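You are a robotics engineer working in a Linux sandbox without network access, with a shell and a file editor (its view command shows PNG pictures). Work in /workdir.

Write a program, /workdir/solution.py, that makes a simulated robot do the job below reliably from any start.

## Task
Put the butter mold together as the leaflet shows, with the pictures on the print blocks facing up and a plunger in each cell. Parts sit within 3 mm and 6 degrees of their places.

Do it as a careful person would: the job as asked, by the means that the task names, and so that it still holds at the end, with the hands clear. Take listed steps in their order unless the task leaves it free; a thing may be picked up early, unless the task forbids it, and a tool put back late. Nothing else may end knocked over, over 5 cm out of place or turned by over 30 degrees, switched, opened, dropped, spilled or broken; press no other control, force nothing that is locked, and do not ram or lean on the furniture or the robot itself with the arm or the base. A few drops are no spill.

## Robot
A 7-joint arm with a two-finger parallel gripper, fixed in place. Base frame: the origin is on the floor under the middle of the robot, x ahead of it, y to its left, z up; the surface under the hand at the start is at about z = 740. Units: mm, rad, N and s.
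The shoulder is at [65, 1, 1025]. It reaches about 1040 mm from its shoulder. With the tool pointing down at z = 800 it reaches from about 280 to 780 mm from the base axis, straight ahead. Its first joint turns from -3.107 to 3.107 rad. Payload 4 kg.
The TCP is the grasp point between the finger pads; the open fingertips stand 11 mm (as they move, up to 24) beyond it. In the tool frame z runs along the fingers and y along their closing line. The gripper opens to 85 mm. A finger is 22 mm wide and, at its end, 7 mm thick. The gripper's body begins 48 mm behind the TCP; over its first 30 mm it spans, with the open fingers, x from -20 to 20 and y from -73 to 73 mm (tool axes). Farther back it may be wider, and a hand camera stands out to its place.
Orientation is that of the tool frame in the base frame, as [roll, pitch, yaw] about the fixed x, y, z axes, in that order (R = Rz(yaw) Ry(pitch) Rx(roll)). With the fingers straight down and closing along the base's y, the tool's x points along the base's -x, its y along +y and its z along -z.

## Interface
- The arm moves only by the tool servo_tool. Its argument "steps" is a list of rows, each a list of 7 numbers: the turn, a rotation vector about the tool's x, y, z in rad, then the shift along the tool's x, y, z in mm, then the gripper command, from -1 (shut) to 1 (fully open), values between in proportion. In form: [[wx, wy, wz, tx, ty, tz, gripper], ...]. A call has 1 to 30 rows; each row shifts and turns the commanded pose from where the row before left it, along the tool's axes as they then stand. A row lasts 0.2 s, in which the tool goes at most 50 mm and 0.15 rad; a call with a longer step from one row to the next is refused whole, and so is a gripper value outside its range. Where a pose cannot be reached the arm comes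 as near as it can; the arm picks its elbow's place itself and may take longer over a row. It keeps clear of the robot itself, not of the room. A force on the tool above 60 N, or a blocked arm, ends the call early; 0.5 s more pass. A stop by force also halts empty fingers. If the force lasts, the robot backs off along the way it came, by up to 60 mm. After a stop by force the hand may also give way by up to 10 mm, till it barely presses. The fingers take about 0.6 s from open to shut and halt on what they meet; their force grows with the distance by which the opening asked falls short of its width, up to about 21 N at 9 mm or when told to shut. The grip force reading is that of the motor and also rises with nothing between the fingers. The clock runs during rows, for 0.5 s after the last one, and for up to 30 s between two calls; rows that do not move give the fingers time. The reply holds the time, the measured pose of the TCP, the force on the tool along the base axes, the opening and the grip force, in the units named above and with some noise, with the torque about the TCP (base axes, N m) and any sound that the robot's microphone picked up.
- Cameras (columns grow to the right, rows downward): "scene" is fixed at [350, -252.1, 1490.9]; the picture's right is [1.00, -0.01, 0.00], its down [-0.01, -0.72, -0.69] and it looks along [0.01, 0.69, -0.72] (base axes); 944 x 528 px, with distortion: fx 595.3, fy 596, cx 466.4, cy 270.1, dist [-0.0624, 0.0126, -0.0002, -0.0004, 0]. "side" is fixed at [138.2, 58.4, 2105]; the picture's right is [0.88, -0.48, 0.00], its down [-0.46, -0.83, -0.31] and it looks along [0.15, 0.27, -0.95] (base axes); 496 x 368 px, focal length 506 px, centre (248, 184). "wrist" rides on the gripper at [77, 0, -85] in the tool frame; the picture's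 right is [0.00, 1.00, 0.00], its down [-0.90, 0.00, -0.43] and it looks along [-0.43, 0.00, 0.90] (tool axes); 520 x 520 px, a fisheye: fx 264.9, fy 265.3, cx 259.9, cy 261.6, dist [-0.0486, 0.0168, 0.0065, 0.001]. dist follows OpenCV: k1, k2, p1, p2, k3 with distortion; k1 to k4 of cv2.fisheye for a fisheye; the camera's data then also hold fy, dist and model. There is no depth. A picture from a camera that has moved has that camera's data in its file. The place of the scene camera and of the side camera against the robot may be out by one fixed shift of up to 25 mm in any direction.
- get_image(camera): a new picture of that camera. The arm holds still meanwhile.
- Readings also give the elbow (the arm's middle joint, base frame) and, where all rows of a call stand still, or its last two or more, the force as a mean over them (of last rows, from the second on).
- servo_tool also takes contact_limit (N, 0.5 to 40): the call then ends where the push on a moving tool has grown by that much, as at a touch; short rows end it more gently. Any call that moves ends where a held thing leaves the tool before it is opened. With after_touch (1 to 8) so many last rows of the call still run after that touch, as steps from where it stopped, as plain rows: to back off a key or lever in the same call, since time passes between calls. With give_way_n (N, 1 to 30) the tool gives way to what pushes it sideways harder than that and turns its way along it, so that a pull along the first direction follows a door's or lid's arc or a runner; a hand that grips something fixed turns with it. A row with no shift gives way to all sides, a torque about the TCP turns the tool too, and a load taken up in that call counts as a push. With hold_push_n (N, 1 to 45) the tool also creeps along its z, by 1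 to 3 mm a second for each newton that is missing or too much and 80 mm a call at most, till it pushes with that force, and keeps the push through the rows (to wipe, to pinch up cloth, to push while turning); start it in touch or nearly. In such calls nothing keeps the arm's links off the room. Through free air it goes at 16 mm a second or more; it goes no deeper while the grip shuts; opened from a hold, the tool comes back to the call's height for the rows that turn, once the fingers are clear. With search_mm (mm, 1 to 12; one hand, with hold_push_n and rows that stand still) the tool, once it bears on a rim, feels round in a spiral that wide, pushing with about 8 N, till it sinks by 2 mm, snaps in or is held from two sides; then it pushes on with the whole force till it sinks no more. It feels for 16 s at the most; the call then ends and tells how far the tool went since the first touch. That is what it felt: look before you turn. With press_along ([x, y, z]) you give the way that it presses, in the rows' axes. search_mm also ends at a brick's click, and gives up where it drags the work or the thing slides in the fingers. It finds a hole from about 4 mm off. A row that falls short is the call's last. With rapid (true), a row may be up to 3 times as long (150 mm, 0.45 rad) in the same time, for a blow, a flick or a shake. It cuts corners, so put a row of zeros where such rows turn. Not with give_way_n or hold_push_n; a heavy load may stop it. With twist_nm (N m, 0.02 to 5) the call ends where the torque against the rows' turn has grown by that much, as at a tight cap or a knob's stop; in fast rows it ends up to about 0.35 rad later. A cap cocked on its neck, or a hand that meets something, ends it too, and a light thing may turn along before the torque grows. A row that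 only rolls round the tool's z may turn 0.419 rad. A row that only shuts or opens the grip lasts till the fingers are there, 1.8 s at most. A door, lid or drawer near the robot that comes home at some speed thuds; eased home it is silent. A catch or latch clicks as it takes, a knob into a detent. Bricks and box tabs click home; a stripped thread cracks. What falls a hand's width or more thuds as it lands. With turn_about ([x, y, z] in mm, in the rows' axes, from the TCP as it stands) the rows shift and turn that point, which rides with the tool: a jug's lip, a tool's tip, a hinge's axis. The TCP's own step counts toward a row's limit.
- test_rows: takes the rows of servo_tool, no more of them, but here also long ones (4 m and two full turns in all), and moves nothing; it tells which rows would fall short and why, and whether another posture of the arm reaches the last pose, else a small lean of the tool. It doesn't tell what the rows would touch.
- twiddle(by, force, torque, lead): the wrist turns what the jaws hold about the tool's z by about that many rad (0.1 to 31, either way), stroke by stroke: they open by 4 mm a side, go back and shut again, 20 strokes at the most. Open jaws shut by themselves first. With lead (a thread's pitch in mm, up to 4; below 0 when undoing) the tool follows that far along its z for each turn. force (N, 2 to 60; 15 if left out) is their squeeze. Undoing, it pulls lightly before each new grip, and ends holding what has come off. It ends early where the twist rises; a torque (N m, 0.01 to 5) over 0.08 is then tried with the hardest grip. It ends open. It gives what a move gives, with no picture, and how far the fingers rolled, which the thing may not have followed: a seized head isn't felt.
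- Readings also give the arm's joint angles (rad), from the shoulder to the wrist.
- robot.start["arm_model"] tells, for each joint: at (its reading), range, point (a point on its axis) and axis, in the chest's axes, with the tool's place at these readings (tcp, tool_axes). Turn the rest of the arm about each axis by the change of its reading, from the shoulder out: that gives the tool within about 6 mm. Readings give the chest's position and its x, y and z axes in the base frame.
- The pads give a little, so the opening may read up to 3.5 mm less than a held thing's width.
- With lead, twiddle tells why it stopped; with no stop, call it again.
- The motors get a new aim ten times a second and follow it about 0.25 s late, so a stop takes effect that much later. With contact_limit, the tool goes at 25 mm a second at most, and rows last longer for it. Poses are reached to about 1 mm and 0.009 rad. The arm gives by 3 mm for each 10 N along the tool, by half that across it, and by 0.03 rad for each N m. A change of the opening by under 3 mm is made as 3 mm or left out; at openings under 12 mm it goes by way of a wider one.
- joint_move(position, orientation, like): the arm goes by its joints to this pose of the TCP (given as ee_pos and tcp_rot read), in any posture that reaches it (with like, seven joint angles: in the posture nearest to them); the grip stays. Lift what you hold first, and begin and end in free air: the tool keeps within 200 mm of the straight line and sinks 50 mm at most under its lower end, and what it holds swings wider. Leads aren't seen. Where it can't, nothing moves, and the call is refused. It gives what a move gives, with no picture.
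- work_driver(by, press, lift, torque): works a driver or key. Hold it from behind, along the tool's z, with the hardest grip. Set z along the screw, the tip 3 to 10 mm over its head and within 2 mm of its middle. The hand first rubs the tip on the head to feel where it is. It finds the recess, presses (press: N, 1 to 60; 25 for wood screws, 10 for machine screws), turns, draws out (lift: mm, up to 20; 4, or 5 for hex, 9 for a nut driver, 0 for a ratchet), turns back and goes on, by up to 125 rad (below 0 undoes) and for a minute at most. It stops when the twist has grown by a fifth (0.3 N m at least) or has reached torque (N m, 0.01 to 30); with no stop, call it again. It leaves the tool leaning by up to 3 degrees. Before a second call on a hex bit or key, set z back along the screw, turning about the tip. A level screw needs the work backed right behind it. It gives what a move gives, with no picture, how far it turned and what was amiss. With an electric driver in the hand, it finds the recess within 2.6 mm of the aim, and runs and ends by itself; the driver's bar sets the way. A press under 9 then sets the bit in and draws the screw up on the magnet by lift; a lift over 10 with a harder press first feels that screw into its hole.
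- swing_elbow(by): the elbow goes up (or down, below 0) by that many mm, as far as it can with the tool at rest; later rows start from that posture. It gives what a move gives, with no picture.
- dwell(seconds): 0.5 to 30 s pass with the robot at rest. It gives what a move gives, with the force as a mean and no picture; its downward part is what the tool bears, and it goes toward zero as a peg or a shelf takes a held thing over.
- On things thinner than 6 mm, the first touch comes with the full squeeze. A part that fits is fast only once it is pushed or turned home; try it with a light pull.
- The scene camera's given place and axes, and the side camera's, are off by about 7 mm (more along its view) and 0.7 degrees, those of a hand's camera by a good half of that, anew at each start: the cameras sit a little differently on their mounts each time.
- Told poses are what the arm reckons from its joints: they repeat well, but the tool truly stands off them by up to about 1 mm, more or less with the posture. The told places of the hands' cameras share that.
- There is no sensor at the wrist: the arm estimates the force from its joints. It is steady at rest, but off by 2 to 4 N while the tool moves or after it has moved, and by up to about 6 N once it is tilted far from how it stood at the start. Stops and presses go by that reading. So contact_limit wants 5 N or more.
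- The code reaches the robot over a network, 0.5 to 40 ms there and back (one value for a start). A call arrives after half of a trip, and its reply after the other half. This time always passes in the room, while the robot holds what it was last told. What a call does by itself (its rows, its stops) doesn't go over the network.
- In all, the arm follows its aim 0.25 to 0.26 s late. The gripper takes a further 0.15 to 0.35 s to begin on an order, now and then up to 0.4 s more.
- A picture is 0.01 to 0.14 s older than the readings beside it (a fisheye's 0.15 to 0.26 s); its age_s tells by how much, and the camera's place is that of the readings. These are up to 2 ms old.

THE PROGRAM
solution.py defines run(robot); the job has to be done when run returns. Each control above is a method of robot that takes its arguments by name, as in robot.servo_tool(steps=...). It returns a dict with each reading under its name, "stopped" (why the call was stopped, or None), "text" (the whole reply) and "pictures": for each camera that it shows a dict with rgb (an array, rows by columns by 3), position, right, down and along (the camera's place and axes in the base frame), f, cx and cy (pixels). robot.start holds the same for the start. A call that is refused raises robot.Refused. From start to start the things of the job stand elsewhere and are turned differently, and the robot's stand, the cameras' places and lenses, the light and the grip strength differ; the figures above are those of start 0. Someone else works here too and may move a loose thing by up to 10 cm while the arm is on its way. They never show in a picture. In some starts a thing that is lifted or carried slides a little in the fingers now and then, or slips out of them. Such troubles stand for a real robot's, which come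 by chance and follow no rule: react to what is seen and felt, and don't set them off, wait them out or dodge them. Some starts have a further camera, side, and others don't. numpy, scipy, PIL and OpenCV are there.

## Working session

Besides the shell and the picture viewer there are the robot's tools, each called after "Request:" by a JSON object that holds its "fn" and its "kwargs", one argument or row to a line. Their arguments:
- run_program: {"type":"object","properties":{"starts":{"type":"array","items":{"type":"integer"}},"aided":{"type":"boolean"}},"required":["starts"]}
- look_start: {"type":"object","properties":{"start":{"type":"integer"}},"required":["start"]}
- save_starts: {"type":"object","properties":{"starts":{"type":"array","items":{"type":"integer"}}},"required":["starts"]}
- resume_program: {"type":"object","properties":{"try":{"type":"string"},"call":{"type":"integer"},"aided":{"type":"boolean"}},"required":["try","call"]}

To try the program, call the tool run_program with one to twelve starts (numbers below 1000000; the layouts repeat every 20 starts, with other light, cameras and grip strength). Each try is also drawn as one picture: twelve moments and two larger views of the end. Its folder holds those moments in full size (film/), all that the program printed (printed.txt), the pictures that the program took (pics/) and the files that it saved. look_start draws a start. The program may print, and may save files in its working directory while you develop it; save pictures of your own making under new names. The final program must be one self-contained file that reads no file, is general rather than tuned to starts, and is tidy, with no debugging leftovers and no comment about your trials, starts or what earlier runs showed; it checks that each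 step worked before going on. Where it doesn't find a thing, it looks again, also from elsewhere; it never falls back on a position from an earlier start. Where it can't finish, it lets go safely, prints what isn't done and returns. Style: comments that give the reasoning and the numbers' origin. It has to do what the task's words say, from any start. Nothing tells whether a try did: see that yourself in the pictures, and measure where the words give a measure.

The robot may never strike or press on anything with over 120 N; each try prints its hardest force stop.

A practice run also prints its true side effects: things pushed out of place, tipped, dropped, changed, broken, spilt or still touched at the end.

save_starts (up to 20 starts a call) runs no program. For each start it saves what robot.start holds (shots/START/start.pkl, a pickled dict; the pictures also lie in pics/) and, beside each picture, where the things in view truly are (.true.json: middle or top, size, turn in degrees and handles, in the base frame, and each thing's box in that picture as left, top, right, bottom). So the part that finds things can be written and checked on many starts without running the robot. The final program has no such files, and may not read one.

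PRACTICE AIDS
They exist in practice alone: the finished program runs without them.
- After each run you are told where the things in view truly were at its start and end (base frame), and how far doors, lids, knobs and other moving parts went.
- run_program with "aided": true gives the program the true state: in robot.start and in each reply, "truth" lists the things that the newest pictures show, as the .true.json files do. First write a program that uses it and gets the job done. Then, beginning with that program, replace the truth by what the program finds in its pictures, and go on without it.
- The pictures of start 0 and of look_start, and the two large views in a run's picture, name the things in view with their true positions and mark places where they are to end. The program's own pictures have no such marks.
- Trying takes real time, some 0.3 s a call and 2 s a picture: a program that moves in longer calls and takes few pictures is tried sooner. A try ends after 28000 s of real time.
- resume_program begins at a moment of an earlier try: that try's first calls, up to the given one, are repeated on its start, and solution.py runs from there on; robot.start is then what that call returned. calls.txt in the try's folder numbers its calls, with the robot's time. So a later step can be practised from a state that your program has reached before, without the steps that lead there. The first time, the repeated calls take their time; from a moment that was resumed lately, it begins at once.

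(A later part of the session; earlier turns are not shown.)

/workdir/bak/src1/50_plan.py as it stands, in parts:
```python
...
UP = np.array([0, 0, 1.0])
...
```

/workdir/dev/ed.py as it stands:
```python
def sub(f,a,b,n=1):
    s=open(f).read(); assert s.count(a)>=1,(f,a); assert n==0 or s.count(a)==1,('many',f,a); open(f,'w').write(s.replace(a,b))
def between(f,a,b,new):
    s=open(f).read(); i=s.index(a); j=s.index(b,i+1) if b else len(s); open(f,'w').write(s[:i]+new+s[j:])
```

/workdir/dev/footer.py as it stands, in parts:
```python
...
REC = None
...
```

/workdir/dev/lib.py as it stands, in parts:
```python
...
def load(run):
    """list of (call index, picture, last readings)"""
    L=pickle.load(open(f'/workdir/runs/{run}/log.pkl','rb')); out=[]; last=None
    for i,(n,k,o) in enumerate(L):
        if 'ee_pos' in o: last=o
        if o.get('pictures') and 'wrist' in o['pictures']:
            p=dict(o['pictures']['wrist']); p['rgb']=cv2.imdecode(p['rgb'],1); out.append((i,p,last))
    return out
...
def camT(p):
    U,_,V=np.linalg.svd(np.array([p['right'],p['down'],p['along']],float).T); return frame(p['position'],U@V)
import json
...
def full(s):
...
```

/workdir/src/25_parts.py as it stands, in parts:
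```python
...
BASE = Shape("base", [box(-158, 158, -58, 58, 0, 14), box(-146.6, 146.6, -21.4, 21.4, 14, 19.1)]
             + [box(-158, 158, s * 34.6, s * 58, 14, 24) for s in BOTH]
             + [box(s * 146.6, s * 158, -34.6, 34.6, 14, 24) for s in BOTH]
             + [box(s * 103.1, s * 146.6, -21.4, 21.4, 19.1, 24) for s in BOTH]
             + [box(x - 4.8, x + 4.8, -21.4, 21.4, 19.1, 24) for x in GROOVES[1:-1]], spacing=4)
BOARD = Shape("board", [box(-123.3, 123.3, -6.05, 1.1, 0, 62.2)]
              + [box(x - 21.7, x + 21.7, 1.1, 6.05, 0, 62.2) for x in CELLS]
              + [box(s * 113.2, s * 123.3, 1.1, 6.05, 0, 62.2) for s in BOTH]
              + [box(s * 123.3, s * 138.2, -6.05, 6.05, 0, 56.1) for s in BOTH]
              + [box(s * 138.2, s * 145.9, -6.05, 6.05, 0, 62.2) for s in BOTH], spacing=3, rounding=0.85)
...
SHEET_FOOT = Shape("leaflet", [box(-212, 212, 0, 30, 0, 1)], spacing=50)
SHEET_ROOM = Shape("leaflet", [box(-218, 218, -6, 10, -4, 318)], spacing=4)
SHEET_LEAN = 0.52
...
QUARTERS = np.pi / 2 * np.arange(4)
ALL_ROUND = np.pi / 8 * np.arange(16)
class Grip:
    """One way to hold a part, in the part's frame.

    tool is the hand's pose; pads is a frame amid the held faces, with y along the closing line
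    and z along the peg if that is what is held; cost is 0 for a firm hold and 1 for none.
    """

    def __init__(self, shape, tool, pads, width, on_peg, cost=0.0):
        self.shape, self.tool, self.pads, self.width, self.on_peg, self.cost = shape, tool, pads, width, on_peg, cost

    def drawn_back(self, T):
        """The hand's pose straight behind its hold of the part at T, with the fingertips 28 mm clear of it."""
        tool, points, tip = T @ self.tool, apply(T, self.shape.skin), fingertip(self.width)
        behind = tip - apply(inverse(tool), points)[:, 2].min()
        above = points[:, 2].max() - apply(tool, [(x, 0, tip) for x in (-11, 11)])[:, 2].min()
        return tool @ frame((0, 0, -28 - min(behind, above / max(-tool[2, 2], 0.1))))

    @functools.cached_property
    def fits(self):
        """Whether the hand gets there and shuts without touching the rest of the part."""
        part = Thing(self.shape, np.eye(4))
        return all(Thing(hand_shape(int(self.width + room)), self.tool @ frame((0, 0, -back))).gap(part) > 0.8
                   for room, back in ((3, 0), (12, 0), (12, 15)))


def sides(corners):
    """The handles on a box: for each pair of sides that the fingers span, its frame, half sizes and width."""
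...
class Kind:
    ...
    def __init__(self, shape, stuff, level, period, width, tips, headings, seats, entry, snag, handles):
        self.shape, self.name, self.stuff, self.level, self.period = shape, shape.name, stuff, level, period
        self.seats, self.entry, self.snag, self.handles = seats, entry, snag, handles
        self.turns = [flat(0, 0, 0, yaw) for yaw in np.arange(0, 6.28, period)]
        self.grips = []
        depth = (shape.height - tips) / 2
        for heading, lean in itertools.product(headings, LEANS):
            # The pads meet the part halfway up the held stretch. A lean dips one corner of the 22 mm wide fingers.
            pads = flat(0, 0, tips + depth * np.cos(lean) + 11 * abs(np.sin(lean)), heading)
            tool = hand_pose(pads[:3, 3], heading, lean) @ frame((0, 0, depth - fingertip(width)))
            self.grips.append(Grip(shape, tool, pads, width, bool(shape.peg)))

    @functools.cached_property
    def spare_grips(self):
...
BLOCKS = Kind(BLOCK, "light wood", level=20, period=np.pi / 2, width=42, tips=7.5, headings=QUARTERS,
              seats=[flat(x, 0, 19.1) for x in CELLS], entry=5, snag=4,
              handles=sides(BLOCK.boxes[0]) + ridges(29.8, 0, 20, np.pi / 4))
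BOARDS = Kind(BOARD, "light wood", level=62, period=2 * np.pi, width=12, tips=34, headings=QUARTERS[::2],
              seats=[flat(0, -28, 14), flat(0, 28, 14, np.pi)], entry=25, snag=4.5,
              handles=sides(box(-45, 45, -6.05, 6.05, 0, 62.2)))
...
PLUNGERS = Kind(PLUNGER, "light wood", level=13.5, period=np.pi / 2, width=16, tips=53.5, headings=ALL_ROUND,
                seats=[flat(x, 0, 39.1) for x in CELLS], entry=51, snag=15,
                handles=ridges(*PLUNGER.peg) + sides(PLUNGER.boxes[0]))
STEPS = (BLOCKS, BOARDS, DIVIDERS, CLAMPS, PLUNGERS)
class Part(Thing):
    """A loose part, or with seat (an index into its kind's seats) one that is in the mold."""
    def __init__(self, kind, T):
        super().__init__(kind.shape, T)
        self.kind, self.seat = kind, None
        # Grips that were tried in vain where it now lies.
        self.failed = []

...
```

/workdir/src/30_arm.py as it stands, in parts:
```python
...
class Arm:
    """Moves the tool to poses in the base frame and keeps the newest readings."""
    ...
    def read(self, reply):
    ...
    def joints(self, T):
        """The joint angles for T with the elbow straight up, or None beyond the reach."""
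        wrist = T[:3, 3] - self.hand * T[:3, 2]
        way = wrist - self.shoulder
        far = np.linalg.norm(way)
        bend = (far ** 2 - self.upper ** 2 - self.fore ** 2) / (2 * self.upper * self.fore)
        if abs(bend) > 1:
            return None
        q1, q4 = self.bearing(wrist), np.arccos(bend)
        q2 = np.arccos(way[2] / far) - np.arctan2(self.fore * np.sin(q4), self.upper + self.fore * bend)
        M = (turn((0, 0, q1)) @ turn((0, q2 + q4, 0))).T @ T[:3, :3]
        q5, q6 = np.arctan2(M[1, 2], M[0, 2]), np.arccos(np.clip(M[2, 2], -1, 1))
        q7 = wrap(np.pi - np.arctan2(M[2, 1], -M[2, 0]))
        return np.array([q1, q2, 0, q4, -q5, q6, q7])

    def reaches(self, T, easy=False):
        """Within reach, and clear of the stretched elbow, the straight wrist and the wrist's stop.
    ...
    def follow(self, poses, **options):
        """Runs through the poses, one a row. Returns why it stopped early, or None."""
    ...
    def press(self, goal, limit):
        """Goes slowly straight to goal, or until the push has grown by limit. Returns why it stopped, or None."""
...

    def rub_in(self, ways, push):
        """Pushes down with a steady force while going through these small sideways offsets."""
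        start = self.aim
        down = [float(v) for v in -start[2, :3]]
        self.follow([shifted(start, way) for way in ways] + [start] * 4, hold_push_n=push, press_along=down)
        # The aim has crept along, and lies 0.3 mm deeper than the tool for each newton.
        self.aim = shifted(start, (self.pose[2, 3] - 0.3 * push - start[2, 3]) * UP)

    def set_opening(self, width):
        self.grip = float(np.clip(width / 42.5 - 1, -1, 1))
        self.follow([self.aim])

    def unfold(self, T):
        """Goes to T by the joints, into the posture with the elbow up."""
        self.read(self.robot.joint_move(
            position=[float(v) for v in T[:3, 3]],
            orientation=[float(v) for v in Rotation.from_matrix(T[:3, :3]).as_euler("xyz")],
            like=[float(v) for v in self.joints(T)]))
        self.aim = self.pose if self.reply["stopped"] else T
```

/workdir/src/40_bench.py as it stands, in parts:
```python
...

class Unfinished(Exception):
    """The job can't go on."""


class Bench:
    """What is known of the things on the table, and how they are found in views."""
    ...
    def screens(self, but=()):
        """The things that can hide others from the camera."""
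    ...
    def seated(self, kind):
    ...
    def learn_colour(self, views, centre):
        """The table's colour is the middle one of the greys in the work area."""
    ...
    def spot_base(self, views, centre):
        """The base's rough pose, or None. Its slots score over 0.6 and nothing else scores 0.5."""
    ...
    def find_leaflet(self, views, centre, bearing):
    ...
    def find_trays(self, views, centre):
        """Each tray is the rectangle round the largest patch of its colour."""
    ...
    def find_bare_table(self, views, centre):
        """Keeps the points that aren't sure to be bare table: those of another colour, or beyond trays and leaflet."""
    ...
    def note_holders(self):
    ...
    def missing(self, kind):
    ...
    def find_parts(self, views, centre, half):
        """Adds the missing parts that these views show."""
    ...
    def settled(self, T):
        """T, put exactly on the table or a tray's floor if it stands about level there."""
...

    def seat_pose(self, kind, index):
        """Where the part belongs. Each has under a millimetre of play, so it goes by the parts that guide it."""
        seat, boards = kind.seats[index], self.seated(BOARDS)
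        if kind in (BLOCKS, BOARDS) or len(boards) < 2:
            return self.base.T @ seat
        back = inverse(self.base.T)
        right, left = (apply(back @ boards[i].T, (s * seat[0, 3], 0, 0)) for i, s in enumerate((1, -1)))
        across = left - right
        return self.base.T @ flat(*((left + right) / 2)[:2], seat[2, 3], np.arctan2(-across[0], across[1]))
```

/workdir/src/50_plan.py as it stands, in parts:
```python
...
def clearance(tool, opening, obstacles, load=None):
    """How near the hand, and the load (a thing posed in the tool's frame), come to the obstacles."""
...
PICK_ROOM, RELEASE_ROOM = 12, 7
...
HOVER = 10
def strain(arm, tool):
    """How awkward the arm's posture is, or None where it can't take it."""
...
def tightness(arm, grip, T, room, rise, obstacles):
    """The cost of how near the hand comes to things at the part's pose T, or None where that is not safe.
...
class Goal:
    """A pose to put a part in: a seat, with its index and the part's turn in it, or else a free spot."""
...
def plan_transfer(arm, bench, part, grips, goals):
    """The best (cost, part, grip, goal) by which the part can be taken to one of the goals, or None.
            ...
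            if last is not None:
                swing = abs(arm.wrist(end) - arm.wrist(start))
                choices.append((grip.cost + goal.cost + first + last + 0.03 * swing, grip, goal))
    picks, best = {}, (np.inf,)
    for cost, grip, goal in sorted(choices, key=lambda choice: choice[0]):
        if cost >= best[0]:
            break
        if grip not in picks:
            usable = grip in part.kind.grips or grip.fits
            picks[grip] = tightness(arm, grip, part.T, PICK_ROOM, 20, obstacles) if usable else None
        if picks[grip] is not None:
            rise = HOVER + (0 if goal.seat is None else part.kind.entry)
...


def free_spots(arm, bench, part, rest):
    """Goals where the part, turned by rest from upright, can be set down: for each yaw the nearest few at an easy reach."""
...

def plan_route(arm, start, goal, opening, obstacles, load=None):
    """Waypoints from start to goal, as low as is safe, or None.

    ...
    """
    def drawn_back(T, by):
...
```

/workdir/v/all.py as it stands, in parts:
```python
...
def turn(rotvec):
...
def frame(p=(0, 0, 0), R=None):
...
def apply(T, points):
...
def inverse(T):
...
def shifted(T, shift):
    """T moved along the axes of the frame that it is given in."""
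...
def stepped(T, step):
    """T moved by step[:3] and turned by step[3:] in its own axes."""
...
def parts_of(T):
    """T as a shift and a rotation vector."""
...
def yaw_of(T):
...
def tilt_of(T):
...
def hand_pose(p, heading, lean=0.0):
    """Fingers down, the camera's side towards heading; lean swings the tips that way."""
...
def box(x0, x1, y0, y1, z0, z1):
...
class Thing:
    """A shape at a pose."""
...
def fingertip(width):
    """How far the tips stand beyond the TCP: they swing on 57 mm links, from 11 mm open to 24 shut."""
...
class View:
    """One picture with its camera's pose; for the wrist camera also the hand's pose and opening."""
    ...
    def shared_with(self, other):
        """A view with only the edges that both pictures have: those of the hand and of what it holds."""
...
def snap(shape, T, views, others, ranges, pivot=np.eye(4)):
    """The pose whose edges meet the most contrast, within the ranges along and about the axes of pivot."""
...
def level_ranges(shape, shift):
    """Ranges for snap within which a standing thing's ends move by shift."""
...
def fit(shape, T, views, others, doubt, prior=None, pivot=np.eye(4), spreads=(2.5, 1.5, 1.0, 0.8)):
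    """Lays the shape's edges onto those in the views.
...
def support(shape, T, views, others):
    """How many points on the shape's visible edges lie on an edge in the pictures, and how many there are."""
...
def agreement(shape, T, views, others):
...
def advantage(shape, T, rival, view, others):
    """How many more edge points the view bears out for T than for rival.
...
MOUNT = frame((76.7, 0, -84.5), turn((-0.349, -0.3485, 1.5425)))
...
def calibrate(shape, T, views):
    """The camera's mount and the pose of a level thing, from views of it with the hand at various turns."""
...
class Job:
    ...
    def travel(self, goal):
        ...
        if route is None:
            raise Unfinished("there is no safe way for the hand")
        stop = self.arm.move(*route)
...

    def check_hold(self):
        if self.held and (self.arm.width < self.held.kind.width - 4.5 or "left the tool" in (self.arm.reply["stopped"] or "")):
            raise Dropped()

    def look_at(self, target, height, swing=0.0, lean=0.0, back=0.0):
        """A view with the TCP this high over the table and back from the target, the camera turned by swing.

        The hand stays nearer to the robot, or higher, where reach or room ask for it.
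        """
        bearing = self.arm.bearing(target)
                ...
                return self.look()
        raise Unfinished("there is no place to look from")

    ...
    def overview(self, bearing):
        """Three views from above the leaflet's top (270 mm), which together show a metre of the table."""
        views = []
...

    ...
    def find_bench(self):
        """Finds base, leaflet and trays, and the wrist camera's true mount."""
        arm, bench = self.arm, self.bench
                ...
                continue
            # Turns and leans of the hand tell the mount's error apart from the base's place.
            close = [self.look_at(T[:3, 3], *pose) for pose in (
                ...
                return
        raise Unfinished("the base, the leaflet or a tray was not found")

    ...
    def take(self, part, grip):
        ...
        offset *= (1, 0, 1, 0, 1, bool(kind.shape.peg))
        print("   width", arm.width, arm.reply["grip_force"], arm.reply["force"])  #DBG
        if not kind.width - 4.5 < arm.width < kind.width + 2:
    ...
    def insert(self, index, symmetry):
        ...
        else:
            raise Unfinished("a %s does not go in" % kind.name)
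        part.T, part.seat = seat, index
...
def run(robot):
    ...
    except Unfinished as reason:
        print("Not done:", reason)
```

View /workdir/v/t.png

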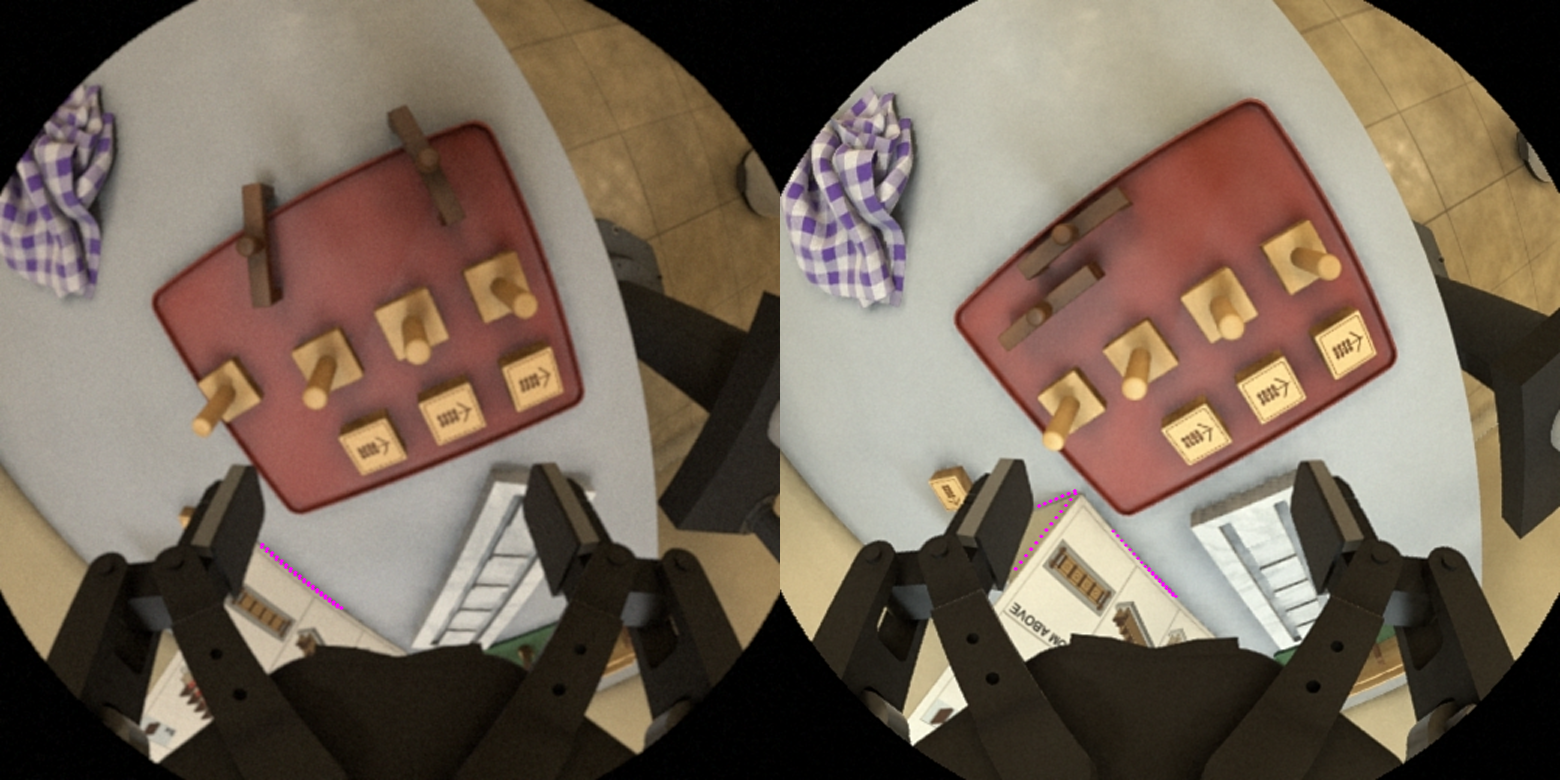

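```bash
cd /workdir && export OMP_NUM_THREADS=1 OPENBLAS_NUM_THREADS=1 && python3 - <<'EOF'
exec(open('dev/ed.py').read())
sub('src/25_parts.py','box(-218, 218, -6, 10, -4, 318)','box(-217, 217, -6, 150, -4, 318)')
sub('src/25_parts.py','''            self.grips.append(Grip(shape, tool, pads, width, bool(shape.peg)))
''','''            self.grips.append(Grip(shape, tool, pads, width, bool(shape.peg)))
            self.grips[-1].fits = True
''')
sub('src/25_parts.py','''    @functools.cached_property
    def fits''','''    def keeps(self, width):
        """Whether this opening shows a hold. It reads up to 3.5 mm low, and a block held by its corners may turn square."""
        return 0.65 * self.width < width < self.width + 2.5

    @functools.cached_property
    def fits''')
f='src/50_plan.py'
sub(f,'''            usable = grip in part.kind.grips or grip.fits
            picks[grip] = tightness(arm, grip, part.T, PICK_ROOM, 20, obstacles) if usable else None''','''            picks[grip] = tightness(arm, grip, part.T, PICK_ROOM, 20, obstacles) if grip.fits else None''')
sub(f,'def plan_route','''def seat_goals(bench, part):
    """Goals for the part's free seats, but for those that a loose part lies in the way of."""
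    kind = part.kind
    loose = [other for other in bench.parts if other.seat is None and other is not part]
    goals = []
    for index in set(range(len(kind.seats))) - set(bench.seated(kind)):
        seat = bench.seat_pose(kind, index)
        if all(Thing(kind.shape, shifted(seat, h * UP)).gap(other) > 0 for other in loose for h in range(0, kind.entry + 20, 10)):
            goals += [Goal(seat @ turned, index, turned) for turned in kind.turns]
    return goals


def plan_drag(arm, bench, part):
    """The shut hand's pose on a flat part, and a shift that brings the part nearer and into the open; or None."""
    obstacles = bench.obstacles(but=[part])
    points = apply(part.T, part.shape.skin)
    top = np.r_[points.mean(0)[:2], points[:, 2].max()]
    if np.ptp(points[:, 2]) > 25:
        return None
    bearing = arm.bearing(top)
    shifts = []
    for angle, far in itertools.product(ALL_ROUND, (40, 70, 100)):
        shift = far * np.array([np.cos(angle), np.sin(angle), 0])
        way = [Thing(part.shape, shifted(part.T, u * shift + 2 * UP)) for u in np.linspace(0.2, 1, 5)]
        if np.cos(angle - bearing) < 0.2 and all(step.gap(obstacle) > 1 for step in way for obstacle in obstacles):
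            room = min(way[-1].gap(thing, 80) for thing in bench.screens(but=[part]))
            shifts.append((max(np.linalg.norm((top + shift - arm.shoulder)[:2]), 650) - room + 0.1 * far, shift))
    corners = np.array([(x, y, fingertip(0)) for x in (-11, 11) for y in (-7, 7)])
    tools = []
    for lean, aside, heading in itertools.product((0, 0.25, 0.5, 0.75), (0, -0.5, 0.5), ALL_ROUND):
        tilt = turn(lean * np.array([np.sin(bearing + aside), -np.cos(bearing + aside), 0]))
        R = tilt @ hand_pose(top, heading)[:3, :3]
        lowest = min(corners @ R.T, key=lambda corner: corner[2]) if lean else R @ corners.mean(0)
        tools.append(frame(top - lowest, R))
    tools = sorted((tool for tool in tools if arm.reaches(tool)), key=lambda tool: strain(arm, tool))
    for (_, shift), tool in itertools.product(sorted(shifts, key=lambda s: s[0])[:6], tools):
        poses = [shifted(tool, u * shift + h * UP) for u, h in ((0, 0), (0, 25), (0.5, 0), (1, 0), (1, 25))]
        if all(arm.reaches(T) and clearance(T, 0, obstacles) > 5 for T in poses):
            return tool, shift
    return None


def plan_route''')
f='src/30_arm.py'
sub(f,'''    def rub_in(self, ways, push):
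        """Pushes down with a steady force while going through these small sideways offsets."""
        start = self.aim
        down = [float(v) for v in -start[2, :3]]
        self.follow([shifted(start, way) for way in ways] + [start] * 4, hold_push_n=push, press_along=down)
        # The aim has crept along, and lies 0.3 mm deeper than the tool for each newton.
        self.aim = shifted(start, (self.pose[2, 3] - 0.3 * push - start[2, 3]) * UP)

    def set_opening(self, width):
        self.grip = float(np.clip(width / 42.5 - 1, -1, 1))
        self.follow([self.aim])
''','''    def rub(self, offsets, push):
        """Pushes down with a steady force while going through these sideways offsets (30 at most)."""
        down = [float(v) for v in -self.aim[2, :3]]
        self.follow([shifted(self.aim, offset) for offset in offsets], hold_push_n=push, press_along=down)
        # The aim has crept along, and lies 0.3 mm deeper than the tool for each newton.
        self.aim = shifted(self.aim, (self.pose[2, 3] - 0.3 * push - self.aim[2, 3]) * UP)

    def set_opening(self, width):
        grip = float(np.clip(width / 42.5 - 1, -1, 1))
        if grip != self.grip:
            self.grip = grip
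            self.follow([self.aim])

    def raise_elbow(self):
        """The elbow drifts aside as the arm swings about; the planning counts on it being up."""
        if abs(self.reply["joint angles"][2]) > 0.4:
            self.read(self.robot.swing_elbow(by=300))
''')
between(f,'    def unfold(',None,'''    def unfold(self, T):
        """Goes to T by the joints, into the posture with the elbow up; along a straight line if that is refused."""
        try:
            self.read(self.robot.joint_move(
                position=[float(v) for v in T[:3, 3]],
                orientation=[float(v) for v in Rotation.from_matrix(T[:3, :3]).as_euler("xyz")],
                like=[float(v) for v in self.joints(T)]))
            self.aim = self.pose if self.reply["stopped"] else T
        except self.robot.Refused:
            self.move(T)
''')
f='src/40_bench.py'
sub(f,'''class Unfinished(Exception):
    """The job can't go on."""


''','')
sub(f,'''    def seat_pose(self''','''    def seat_of(self, kind, T):
        """The seat that a part at T sits in, or None. The limits leave a margin to the task's 3 mm and 6 degrees."""
        for (index, seat), turned in itertools.product(enumerate(kind.seats), kind.turns):
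            miss = inverse(self.base.T @ seat @ turned) @ T
            sunk = (apply(miss, kind.shape.skin) - kind.shape.skin)[:, 2]
            middle = kind.shape.bounds[0].mean(0)
            if (np.linalg.norm(apply(miss, middle) - middle) < 2.5 and np.abs(sunk).max() < 2.8
                    and np.linalg.norm(parts_of(miss)[3:]) < 0.085):
                return index
        return None

    def move_mold(self, T):
        """Takes the base to be at T, and the parts in it along with it."""
        for part in self.parts:
            if part.seat is not None:
                part.T = T @ inverse(self.base.T) @ part.T
        self.base.T = T

    def align(self, views, load=()):
        """Measures base and boards in these views, so that the arm's small errors there drop out. Returns whether they are there."""
        T, agreed = fit(BASE, self.base.T, views, self.screens(but=[self.base]) + list(load), (0.7, 0.7, 0.01, 1e-4, 1e-4, 0.003))
        print("   base", parts_of(inverse(self.base.T) @ T) * MR, round(agreed, 2))  #DBG
        if agreed > 0.5:
            self.move_mold(T)
            for index, board in self.seated(BOARDS).items():
                T, sure = fit(BOARD, board.T, views, self.screens(but=[board]) + list(load), (0.4, 0.4, 0.01, 1e-4, 1e-4, 0.002))
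                print("   board", parts_of(inverse(self.base.T @ BOARDS.seats[index]) @ T) * MR, round(sure, 2))  #DBG
                if sure > 0.5:
                    board.T = T
        return agreed > 0.5

    def seat_pose(self''')
EOF
cat > src/60_job.py <<'EOF'


# ---------------------------------------------------------------- the job

class Unfinished(Exception):
    """The job can't go on."""


class Hitch(Exception):
    """A step went wrong, and the things round a place have to be looked at anew."""

    def __init__(self, what, where):
        super().__init__(what)
        self.where = np.array(where)


class Job:
    def __init__(self, robot):
        self.robot, self.arm = robot, Arm(robot)
        self.bench = Bench(TABLE_HEIGHT)
        self.mount = MOUNT
        # The part between the fingers, its grip, and its pose in the tool frame.
        self.held = self.grip = self.in_hand = None

    # ---- moving and looking

    def look(self):
        picture = self.robot.get_image(camera="wrist")["pictures"]["wrist"]
        return View(picture, self.arm.pose @ self.mount, self.arm.pose, self.arm.width)

    def move(self, *goals, speed=1.0):
        stop = self.arm.move(*goals, speed=speed)
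        self.check_hold()
        if stop:
            print("   move stop:", stop, self.arm.reply["joint angles"])  #DBG
            raise Hitch("the arm was held up", self.arm.pose[:3, 3])

    def rise(self, by):
        self.move(shifted(self.arm.aim, by * UP), speed=0.5)

    def travel(self, goal):
        load = Thing(self.held.shape, self.in_hand) if self.held else None
        route = plan_route(self.arm, self.arm.aim, goal, self.arm.width, self.bench.obstacles(), load)
        if route is None:
            raise Hitch("there is no safe way for the hand", goal[:3, 3])
        self.move(*route)

    def check_hold(self):
        if self.held and (not self.grip.keeps(self.arm.width) or "left the tool" in (self.arm.reply["stopped"] or "")):
            part, self.held = self.held, None
            raise Hitch("a %s slipped out" % part.kind.name, (self.arm.pose @ self.in_hand)[:3, 3])

    def look_at(self, target, height, swing=0.0, lean=0.0, back=0.0):
        """A view with the TCP this high over the table and back from the target, the camera turned by swing.

        The hand stays nearer to the robot, or higher, where reach or room ask for it.
        """
        bearing = self.arm.bearing(target)
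        outward, heading = (np.array([np.cos(a), np.sin(a), 0]) for a in (bearing, bearing + swing))
        obstacles = self.bench.obstacles()
        for higher, nearer in sorted(itertools.product(range(0, 200, 30), range(-195, 400, 15)),
                                     key=lambda step: step[0] + abs(step[1])):
            p = np.r_[target[:2], self.bench.table + height + higher] - back * heading - nearer * outward
            T = hand_pose(p, self.arm.bearing(p) + swing, lean)
            if self.arm.reaches(T) and clearance(T, self.arm.width, obstacles) > 20:
                self.travel(T)
                return self.look()
        raise Hitch("there is no place to look from", target)

    # ---- finding things

    def overview(self, bearing):
        """Three views from above the leaflet's top (270 mm), which together show a metre of the table."""
        views = []
        for b in bearing + np.array([0, -0.45, 0.45]):
            self.travel(self.high_pose(b))
            views.append(self.look())
        return views

    def high_pose(self, bearing):
        p = self.arm.shoulder + 430 * np.array([np.cos(bearing), np.sin(bearing), 0])
        return hand_pose((p[0], p[1], self.bench.table + 350), bearing, 0.35)

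    def find_bench(self):
        """Finds base, leaflet and trays, and the wrist camera's true mount."""
        arm, bench = self.arm, self.bench
        # The scene camera is aimed at the work, so the search begins where its axis meets the table.
        scene = self.robot.start["pictures"]["scene"]
        eye, along = np.array(scene["position"]), np.array(scene["along"])
        first = arm.bearing(eye + along * (bench.table - eye[2]) / along[2])
        arm.move(shifted(arm.pose, max(bench.table + 350 - arm.pose[2, 3], 0) * UP))
        arm.unfold(self.high_pose(first))
        for bearing in first + np.array([0, 0.3, -0.3, 0.7, -0.7]):
            views = self.overview(bearing)
            centre = arm.shoulder + 560 * np.array([np.cos(bearing), np.sin(bearing), 0])
            bench.learn_colour(views, centre)
            T = bench.spot_base(views, centre)
            if T is None:
                continue
            bench.base = Thing(BASE, T)
            if not bench.find_leaflet(views, T[:3, 3], arm.bearing(T[:3, 3])):
                continue
            # Turns and leans of the hand tell the mount's error apart from the base's place.
            close = [self.look_at(T[:3, 3], *pose) for pose in (
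                (160, -2.6, 0, 40), (150, -1.3, -0.25, 80), (140, -1.3, 0.45, -20), (100, 0.4, 0, 20),
                (140, 1.3, 0.45, -20), (160, 2.6, 0, 40), (200, 0, 0, 40))]
            self.mount, bench.base.T = calibrate(BASE, T, views + close)
            bench.table = bench.base.T[2, 3]
            print("base", bench.base.T[:3, 3], np.degrees(yaw_of(bench.base.T)), "mount", self.mount[:3, 3] - MOUNT[:3, 3], np.array([agreement(BASE, bench.base.T, [view], ()) for view in close]))  #DBG
            if (min(agreement(BASE, bench.base.T, [view], ()) for view in close) > 0.7
                    and bench.find_leaflet(views + close[-1:], T[:3, 3], arm.bearing(T[:3, 3]))
                    and bench.find_trays(views, T[:3, 3])):
                bench.find_bare_table(views, T[:3, 3])
                return
        raise Unfinished("the base, the leaflet or a tray was not found")

    def find_all_parts(self):
        bench = self.bench
        for tray in bench.trays:
            views = [self.look_at(tray.T[:3, 3], *pose) for pose in (
                (220, 0, 0.25, 60), (210, 1.4), (210, 0, 0, 90), (210, -1.4))]
            bench.find_parts(views, tray.T[:3, 3], 330)
        bench.note_holders()
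        print("missing", [bench.missing(kind) for kind in STEPS])  #DBG

    def look_round(self, centre):
        """Slanting views of a place from all sides, and one from above."""
        return [self.look_at(centre, *pose) for pose in (
            (150, -1.3, 0.45, 170), (150, -0.9, -0.15, -20), (150, 0, 0, -20), (160, 0, 0, 80),
            (150, 0, 0.45, 190), (150, 0.9, -0.15, -20), (150, 1.3, 0.45, 170))]

    def search(self, where):
        """Finds out what became of the parts round a place, and looks elsewhere for any that are still missing."""
        bench = self.bench
        self.arm.set_opening(85)
        self.arm.raise_elbow()
        for centre in [where] + [thing.T[:3, 3] for thing in [bench.base] + bench.trays]:
            self.explore(self.look_round(centre), centre)
            print("   missing", [bench.missing(kind) for kind in STEPS], "call", len(REC.log))  #DBG
            if not any(bench.missing(kind) for kind in STEPS):
                return

    def explore(self, views, centre):
        self.bench.forget_moved(views, centre)
        self.bench.find_parts(views, centre, 250)
        self.bench.find_fallen(views, centre)

    def inspect(self):
        """Looks the mold over from four sides. Parts that don't sit in their seats count as loose again."""
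        bench = self.bench
        self.arm.set_opening(85)
        views = [self.look_at(bench.base.T[:3, 3], *pose) for pose in (
            (170, -1.4, 0, 10), (170, 0, 0, 0), (160, 0, 0.3, 150), (170, 1.4, 0, 10))]
        if not bench.align(views):
            raise Hitch("the mold has moved", bench.base.T[:3, 3])
        bench.check_seats(views)

    # ---- taking and letting go

    def refit(self, part, views):
        """Measures a part anew. Returns whether it is still about where it was."""
        others = self.bench.screens(but=[part])
        if part.level:
            T = snap(part.shape, part.T, views, others, level_ranges(part.shape, 4))
            T, agreed = fit(part.shape, T, views, others, (3, 3, 0.15, 1e-9, 1e-9, 0.05))
        else:
            T, agreed = fit(part.shape, part.T, views, others, (0.7, 0.7, 0.7, 0.01, 0.01, 0.01))
        print("   refit", parts_of(inverse(part.T) @ T) * MR, round(agreed, 2))  #DBG
        if agreed > 0.5:
            part.T = T
        return agreed > 0.5

    def take(self, part, grip):
        arm = self.arm
        arm.raise_elbow()
        arm.set_opening(min(grip.width + PICK_ROOM, (arm.grip + 1) * 42.5))
        self.travel(grip.drawn_back(part.T))
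        arm.set_opening(grip.width + PICK_ROOM)
        above = self.look()
        if not self.refit(part, [above]):
            raise Hitch("a %s is not where it was" % part.kind.name, part.T[:3, 3])
        self.move(part.T @ grip.tool @ frame((0, 0, -20)))
        arm.press(part.T @ grip.tool, 8)
        if np.linalg.norm((part.T @ grip.tool - arm.pose)[:3, 3]) < 3 and self.refit(part, [above, self.look()]):
            if np.linalg.norm((part.T @ grip.tool - arm.pose)[:3, 3]) > 1:
                arm.press(part.T @ grip.tool, 8)
            # The pads square the part up across the closing line; along them it stays as it stood.
            offset = parts_of(inverse(arm.pose @ inverse(grip.tool) @ grip.pads) @ part.T @ grip.pads)
            arm.set_opening(0)
            print("   offset", offset * MR, "width", arm.width, arm.reply["grip_force"], arm.reply["force"])  #DBG
            if grip.keeps(arm.width):
                self.held, self.grip = part, grip
                offset *= (1, 0, 1, 0, 1, grip.on_peg)
                self.in_hand = stepped(inverse(grip.tool) @ grip.pads, offset) @ inverse(grip.pads)
                self.bench.parts.remove(part)
                self.rise(self.bench.lift_needed(part))
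                return
            arm.set_opening(grip.width + PICK_ROOM)
        self.move(grip.drawn_back(part.T))
        raise Hitch("a %s could not be gripped" % part.kind.name, part.T[:3, 3])

    def let_go(self, T):
        """Releases the part, which stands at T, and draws the hand back. Returns the part."""
        part, self.held = Part(self.held.kind, T), None
        self.bench.parts.append(part)
        self.arm.set_opening(self.arm.width + RELEASE_ROOM)
        back = self.grip.drawn_back(T) - T @ self.grip.tool
        self.move(shifted(self.arm.aim, back[:3, 3]), speed=0.5)
        return part

    def hover(self, T, height, knocked):
        """Brings the held part over T and measures how it sits in the hand. Returns the view from there."""
        goal = shifted(T @ inverse(self.in_hand), height * UP)
        if np.linalg.norm((goal - self.arm.aim)[:2, 3]) > 10:
            self.travel(shifted(goal, 22 * UP))
        else:
            self.rise(goal[2, 3] + 22 - self.arm.aim[2, 3])
        first = self.look()
        self.move(goal)
        view = self.look()
        self.measure_in_hand(view.shared_with(first), knocked)
        return view

    def measure_in_hand(self, view, knocked):
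        """The part can sink and swivel between the pads, and roll about its peg, but not move across them.

        One picture tells a shift along the sight line poorly, so the part is taken to sit as
        before unless a slide, or else any such move, is clearly borne out.
        """
        shape, others = self.held.shape, self.bench.screens()
        before = view.tool @ self.in_hand
        pads = before @ self.grip.pads
        pivot = stepped(self.grip.pads, (0, 0, 0, 0, np.arctan2(pads[2, 0], pads[2, 2]), 0))
        roll = 0.13 * self.grip.on_peg
        best = None
        # Each guess: how far the part has sunk, the ranges round that, the doubt then, and the edge points it must gain.
        for sunk, ranges, doubt, needed in (
                (0, (0, 0, 0, 0, 0), (0.3, 0.3, 0.3, 0.004, 0.004), 0),
                (5, (0, 0, 5, 0, 0), (0.3, 0.3, 1.5, 0.004, 0.004), 2),
                (2, (4, 0, 7, 0, 0.2 if knocked else 0.08), (1.5, 0.3, 1.5, 0.004, 0.03), 2 if knocked else 4)):
            T = snap(shape, shifted(before, -sunk * UP), [view], others, ranges + (roll,), pivot)
            T, agreed = fit(shape, T, [view], others, doubt + (0.004 + roll / 5,), pivot=pivot)
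            if best is None or advantage(shape, T, best, view, others) > needed:
                best = T
        print("   in hand", parts_of(inverse(before @ pivot) @ best @ pivot) * MR, round(agreement(shape, best, [view], others), 2), "width", self.arm.width)  #DBG
        self.in_hand = inverse(view.tool) @ best

    def lower(self, T, start):
        """Lowers the held part from start over T till it bears on something. Returns how far over T that is."""
        goal = T @ inverse(self.in_hand)
        self.move(shifted(goal, start * UP))
        stop = self.arm.press(shifted(goal, -3.5 * UP), 8)
        self.check_hold()
        print("   after ", parts_of(inverse(T) @ self.arm.pose @ self.in_hand) * MR, (stop or "")[:40], np.array(self.arm.reply["force"]))  #DBG
        return (self.arm.pose - goal)[2, 3]

    # ---- putting down

    def insert(self, goal):
        arm, bench, kind = self.arm, self.bench, self.held.kind
        # The arm lands within half a millimetre, which is all the play there is. So a part that
        # catches is lifted, measured again and tried a little along or across the mold.
        for attempt, nudge in enumerate([(0, 0), (0, 0), (0.7, 0), (-0.7, 0), (0, 0.8), (0, -0.8), (1.4, 0), (-1.4, 0)]):
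            seat = bench.seat_pose(kind, goal.seat) @ goal.turned
            view = self.hover(seat, kind.entry + HOVER, attempt > 0 or not self.held.level)
            if not bench.align([view], [Thing(kind.shape, view.tool @ self.in_hand)]):
                raise Hitch("the mold has moved", bench.base.T[:3, 3])
            seat = bench.seat_pose(kind, goal.seat) @ goal.turned
            aim, start = shifted(seat, bench.base.T[:3, :2] @ nudge), kind.entry + 3
            if kind is BOARDS:
                # A board passes the blocks, which may stand out a little, 2 mm further out.
                passing = stepped(aim, (0, -2, 0, 0, 0, 0)) @ inverse(self.in_hand)
                self.move(shifted(passing, start * UP))
                if arm.press(shifted(passing, 14 * UP), 8):
                    continue
                start = 13
            height = self.lower(aim, start)
            if height > 0.6 * kind.snag and kind in (BLOCKS, BOARDS):
                # These are held low enough to slide over the rim they rest on, where the others would swivel.
                arm.rub([size * bench.base.T[:3, :2] @ (np.cos(a), np.sin(a)) for size in (0.8, 1.4) for a in ALL_ROUND[::2]]
                        + [np.zeros(3)] * 4, 8)
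                self.check_hold()
                height = (arm.pose @ self.in_hand - seat)[2, 3]
                print("   rubbed", parts_of(inverse(seat) @ arm.pose @ self.in_hand) * MR, (arm.reply["stopped"] or "")[:60], np.array(arm.reply["force"]))  #DBG
            if height < 0.6 * kind.snag:
                if height < -1.5:
                    # No touch yet: the part sits higher in the fingers than it seemed.
                    arm.press(shifted(arm.aim, -6 * UP), 6)
                self.let_go(seat).seat = goal.seat
                return
        raise Hitch("a %s does not go in" % kind.name, seat[:3, 3])

    def set_down(self, goal):
        """Puts the held part on a free spot and looks that it stands there."""
        self.hover(goal.T, HOVER, True)
        height = self.lower(goal.T, HOVER - 2)
        if height < -2:
            self.arm.press(shifted(self.arm.aim, -5 * UP), 6)
        part = self.let_go(goal.T)
        self.arm.set_opening(85)
        views = [self.look_at(goal.T[:3, 3], *pose) for pose in ((130, 0, 0, 0), (130, 0.9, 0.3, 110))]
        if not self.refit(part, views):
            raise Hitch("a %s does not stand where it was put" % part.kind.name, goal.T[:3, 3])

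    def put_aside(self):
        """Frees the hand of a part that did not go in."""
        part = Part(self.held.kind, self.arm.aim @ self.in_hand)
        plan = plan_transfer(self.arm, self.bench, part, [self.grip], free_spots(self.arm, self.bench, part, np.eye(3)))
        if plan is None:
            raise Unfinished("there is no place to set a %s down" % part.kind.name)
        self.set_down(plan[3])

    def drag(self, part, tool, shift):
        """Slides a part that no grip reaches by pressing on it with the shut fingertips."""
        arm = self.arm
        arm.raise_elbow()
        arm.set_opening(0)
        self.travel(shifted(tool, 25 * UP))
        was = part.T
        if not self.refit(part, [self.look()]):
            raise Hitch("a %s is not where it was" % part.kind.name, part.T[:3, 3])
        tool = shifted(tool, (part.T - was)[:3, 3])
        if arm.press(shifted(tool, -5 * UP), 6):
            arm.rub([u * shift for u in np.r_[0, 0, np.linspace(0, 1, 26), 1, 1]], 6)
        self.rise(28)
        part.T = shifted(part.T, shift)
        self.search(part.T[:3, 3])

    # ---- the steps

    def advance(self, kind):
        """Seats one part of this kind, or else brings one nearer to that."""
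        arm, bench = self.arm, self.bench
        loose = [part for part in bench.loose(kind) if bench.lift_needed(part)]
        # A fallen part may lie in the way of others, so it goes first.
        loose.sort(key=lambda part: tilt_of(part.T) < 0.1)
        for group in itertools.groupby(loose, key=lambda part: tilt_of(part.T) < 0.1):
            group = list(group[1])
            plans = [plan_transfer(arm, bench, part, kind.grips, seat_goals(bench, part)) for part in group]
            if any(plans):
                return self.transfer(*min(filter(None, plans), key=lambda plan: plan[0])[1:])
            for part in group:
                for rest in rests_towards_upright(part):
                    plan = plan_transfer(arm, bench, part, kind.grips + kind.spare_grips, free_spots(arm, bench, part, rest))
                    if plan:
                        return self.transfer(*plan[1:])
                plan = plan_drag(arm, bench, part)
                if plan:
                    print(kind.name, "drag", plan[1], "call", len(REC.log))  #DBG
                    return self.drag(part, *plan)
        raise Unfinished("no %s can be taken" % kind.name)

    def transfer(self, part, grip, goal):
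        print(part.kind.name, "to", goal.seat, "lean", round(np.arccos(min(1, -(part.T @ grip.tool)[2, 2])), 2), "t", self.arm.reply["time"], "call", len(REC.log))  #DBG
        self.take(part, grip)
        if goal.seat is None:
            self.set_down(goal)
        else:
            self.insert(goal)

    def assemble(self):
        """Does the leaflet's steps in their order, and goes on to the next only when one has been seen to be done."""
        bench = self.bench
        hitch, inspected = None, None
        for _ in range(60):
            try:
                if hitch:
                    self.rise(30)
                    if self.held:
                        self.put_aside()
                    self.search(hitch.where)
                    hitch = None
                kind = next((kind for kind in STEPS if len(bench.seated(kind)) < len(kind.seats)), None)
                if bench.unchecked() and bench.unchecked() is not kind:
                    self.inspect()
                elif kind is None:
                    return
                elif bench.loose(kind):
                    self.advance(kind)
                else:
                    self.search(bench.base.T[:3, 3])
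                    if not bench.loose(kind):
                        raise Unfinished("a %s was not found" % kind.name)
            except Hitch as new:
                print("Hitch:", new)
                print("   at", new.where, "call", len(REC.log))  #DBG
                hitch = new
        raise Unfinished("too many steps went wrong")


def rests_towards_upright(part):
    """The ways to set the part down that bring it nearer to upright, as turns from upright."""
    if part.kind is BLOCKS and part.T[2, 2] < -0.3:
        return [turn(np.pi / 2 * np.array([np.cos(a), np.sin(a), 0])) for a in QUARTERS]
    return [np.eye(3)]


TABLE_HEIGHT = 740.0
MR = np.array([1, 1, 1, 1000, 1000, 1000])  #DBG


def run(robot):
    job = Job(robot)
    try:
        job.find_bench()
        job.find_all_parts()
        job.assemble()
    except (Unfinished, Hitch) as reason:
        print("Not done:", reason)
EOF
python3 - <<'EOF'
exec(open('dev/ed.py').read())
f='src/40_bench.py'
sub(f,'''    def move_mold(self''','''    def unchecked(self):
        """The first kind of which a part was put in since the mold was last looked over, or None."""
        return next((kind for kind in STEPS if not all(part.checked for part in self.seated(kind).values())), None)

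    def check_seats(self, views):
        for part in [part for part in self.parts if part.seat is not None]:
            others = self.screens(but=[part])
            T = snap(part.shape, part.T, views, others, (1.5, 1.5, 0, 0, 0, 0.05 * (part.kind is PLUNGERS)))
            T, agreed = fit(part.shape, T, views, others, (1, 1, 1, 0.02, 0.02, 0.03))
            print("   check", part.kind.name, part.seat, parts_of(inverse(part.T) @ T) * MR, support(part.shape, T, views, others), self.seat_of(part.kind, T))  #DBG
            part.checked = True

    def forget_moved(self, views, centre):
        """Drops the loose parts round a place that are no longer seen where they were."""
        for part in [part for part in self.parts if part.seat is None]:
            if np.linalg.norm((part.T[:3, 3] - centre)[:2]) < 200 + part.shape.half.max():
                others = self.screens(but=[part])
                T, _ = fit(part.shape, part.T, views, others, (2, 2, 1, 0.02, 0.02, 0.03))
                hits, total = support(part.shape, T, views, others)
                if hits >= 0.6 * total:
                    part.T = self.settled(T)
                elif total > 40:
                    print("   forget", part.kind.name, part.T[:3, 3], hits, total)  #DBG
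                    self.parts.remove(part)

    def find_fallen(self, views, centre):
        pass

    def lift_needed(self, part):
        """How far the part has to rise to be clear of all else, or None if something lies on it."""
        others = self.obstacles(but=[part])
        for height in range(10, 120, 10):
            gap = min(Thing(part.shape, shifted(part.T, height * UP)).gap(other) for other in others)
            if gap < -4:
                return None
            if gap > 5 and height >= 20:
                return height
        return None

    def move_mold(self''')
sub('src/25_parts.py','''        self.kind, self.seat = kind, None
''','''        self.kind, self.seat, self.checked = kind, None, False
''')
EOF
cat > v/a.py <<'EOF'
exec(open('/workdir/dev/lib.py').read())
import time
for s in range(20):
    b,arm=full(s); t=time.time(); out=[]
    for kind in STEPS:
        while b.loose(kind):
            plans=[plan_transfer(arm,b,p,kind.grips,seat_goals(b,p)) for p in b.loose(kind) if b.lift_needed(p)]
            if any(plans):
                c,p,g,goal=min(filter(None,plans),key=lambda p:p[0]); out.append('%s%.1f/%d'%(kind.name[0],c,b.lift_needed(p))); p.T=goal.T; p.seat=goal.seat
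            else:
                p=b.loose(kind)[0]; r=plan_transfer(arm,b,p,kind.grips+kind.spare_grips,free_spots(arm,b,p,np.eye(3)))
                if r: out.append('RELAY%.1f'%r[0]); p.T=r[3].T
                else:
                    r=plan_drag(arm,b,p); out.append('DRAG %s'%(r and (r[1].round(),arm.joints(r[0]).round(1)),))
                    if not r: b.parts.remove(p)
                    else: p.T=shifted(p.T,r[1])
            if len(out)>25: break
    print(s,' '.join(out),'%.0fs'%(time.time()-t),flush=True)
EOF
python3 v/a.py
```

```text
0 b0.0/20 b0.0/20 b0.0/20 b0.2/20 b0.1/20 b0.4/20 d0.0/20 d0.0/20 d0.0/20 d0.0/20 d0.3/20 c0.0/20 c0.1/20 p0.0/20 p0.0/20 p0.0/20 p0.0/20 5s
1 b0.0/20 b0.0/20 b0.0/20 b0.3/20 b0.0/20 b0.2/20 d0.0/20 d0.0/20 d0.0/20 d0.0/20 d0.2/20 c0.0/20 c0.0/20 p0.0/20 p0.0/20 p0.0/20 p0.0/20 6s
2 b0.0/20 b0.0/20 b0.2/20 b0.4/20 b0.0/20 b0.1/20 d0.0/20 d0.0/20 d0.0/20 d0.0/20 d0.1/20 c0.0/20 c0.0/20 p0.0/20 p0.0/20 p0.0/20 p0.1/20 5s
3 b0.0/20 b0.0/20 b0.0/20 b0.0/20 b0.0/20 b0.4/20 d0.0/20 d0.0/20 d0.0/20 d0.0/20 d0.0/20 c0.0/20 c0.3/20 p0.0/20 p0.0/20 p0.0/20 p0.2/20 5s
4 b0.0/20 b0.0/20 b0.0/20 b0.0/20 b0.0/20 b0.1/20 d0.0/20 d0.0/20 d0.0/20 d0.0/20 d0.0/20 c0.0/20 c0.2/20 p0.0/20 p0.0/20 p0.0/20 p0.0/20 6s
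5 b0.0/20 b0.0/20 b0.0/20 RELAY2.1 b0.0/20 b0.0/20 b0.1/20 d0.0/20 d0.0/20 d0.0/20 d0.0/20 d0.0/20 c0.0/20 c0.0/20 p0.0/20 p0.0/20 p0.0/20 p0.0/20 7s
6 b0.0/20 b0.0/20 b0.0/20 b0.2/20 b0.0/20 b0.4/20 d0.0/20 d0.0/20 d0.0/20 d0.0/20 d0.0/20 c0.6/20 RELAY0.6 c0.0/20 p0.0/20 p0.0/20 p0.0/20 p0.3/20 9s
7 b0.0/20 b0.0/20 b0.0/20 RELAY0.9 b0.0/20 b0.0/20 b0.1/20 d0.0/20 d0.0/20 d0.0/20 d0.0/20 d0.0/20 c0.0/20 c0.3/20 p0.0/20 p0.0/20 p0.0/20 p0.0/20 6s
8 b0.0/20 b0.0/20 b0.0/20 b0.2/20 b0.0/20 b0.4/20 d0.0/20 d0.0/20 d0.0/20 d0.0/20 d0.1/20 c0.0/20 c0.0/20 p0.0/20 p0.0/20 p0.0/20 p0.0/20 5s
9 b0.0/20 b0.0/20 b0.0/20 b0.4/20 b0.0/20 b0.1/20 d0.0/20 d0.0/20 d0.0/20 d0.0/20 d0.2/20 c0.0/20 c0.0/20 p0.0/20 p0.0/20 p0.0/20 p0.0/20 6s
10 b0.0/20 b0.0/20 b0.2/20 b0.6/20 b0.0/20 b0.1/20 d0.0/20 d0.0/20 d0.0/20 d0.0/20 d0.0/20 c0.0/20 c0.1/20 p0.0/20 p0.0/20 p0.0/20 p0.0/20 5s
11 b0.0/20 b0.0/20 b0.5/20 RELAY0.6 b0.0/20 b0.0/20 b0.1/20 d0.0/20 d0.0/20 d0.0/20 d0.0/20 d0.0/20 c0.0/20 c0.0/20 p0.0/20 p0.0/20 p0.0/20 p0.2/20 12s
12 b0.0/20 b0.0/20 b0.0/20 b0.0/20 b0.0/20 b0.3/20 d0.0/20 d0.0/20 d0.0/20 d0.0/20 d0.0/20 c0.0/20 c0.0/20 p0.0/20 p0.0/20 p0.0/20 p0.0/20 6s
13 b0.0/20 b0.0/20 b0.0/20 RELAY1.2 b0.0/20 b0.0/20 b0.1/20 d0.0/20 d0.0/20 d0.0/20 d0.0/20 d0.0/20 c0.0/20 c0.0/20 p0.0/20 p0.0/20 p0.0/20 p0.0/20 10s
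14 b0.0/20 b0.0/20 b0.0/20 RELAY1.3 b0.0/20 b0.0/20 b0.2/20 d0.0/20 d0.0/20 d0.0/20 d0.0/20 d0.1/20 c0.0/20 c1.0/20 p0.0/20 p0.0/20 p0.0/20 p0.1/20 8s
15 b0.0/20 b0.0/20 b0.1/20 b0.4/20 b0.0/20 b0.1/20 d0.0/20 d0.0/20 d0.0/20 d0.1/20 d0.1/20 c0.0/20 c0.0/20 p0.0/20 p0.0/20 p0.0/20 p0.0/20 6s
16 b0.0/20 b0.0/20 b0.0/20 b0.1/20 b0.0/20 b0.2/20 d0.0/20 d0.0/20 d0.0/20 d0.0/20 d0.4/20 c0.0/20 c0.3/20 p0.0/20 p0.0/20 p0.1/20 p0.4/20 5s
17 b0.0/20 b0.0/20 b0.0/20 b0.3/20 b0.0/20 b0.1/20 d0.0/20 d0.0/20 d0.0/20 d0.0/20 d0.1/20 c0.0/20 c0.1/20 p0.0/20 p0.0/20 p0.0/20 p0.0/20 5s
18 b0.0/20 b0.0/20 b0.0/20 DRAG (array([-27., -65.,   0.]), array([ 0.4,  1.2,  0. ,  0.6, -0. ,  1.1,  1.9])) b0.2/20 b0.0/20 b0.1/20 d0.0/20 d0.0/20 d0.0/20 d0.0/20 d0.1/20 c0.0/20 c0.0/20 p0.0/20 p0.0/20 p0.0/20 p0.1/20 9s
19 b0.0/20 b0.0/20 b0.0/20 b0.0/20 b0.0/20 b0.1/20 d0.0/20 d0.0/20 d0.0/20 d0.0/20 d0.0/20 c0.0/20 c0.0/20 p0.0/20 p0.0/20 p0.0/20 p0.0/20 6s
```

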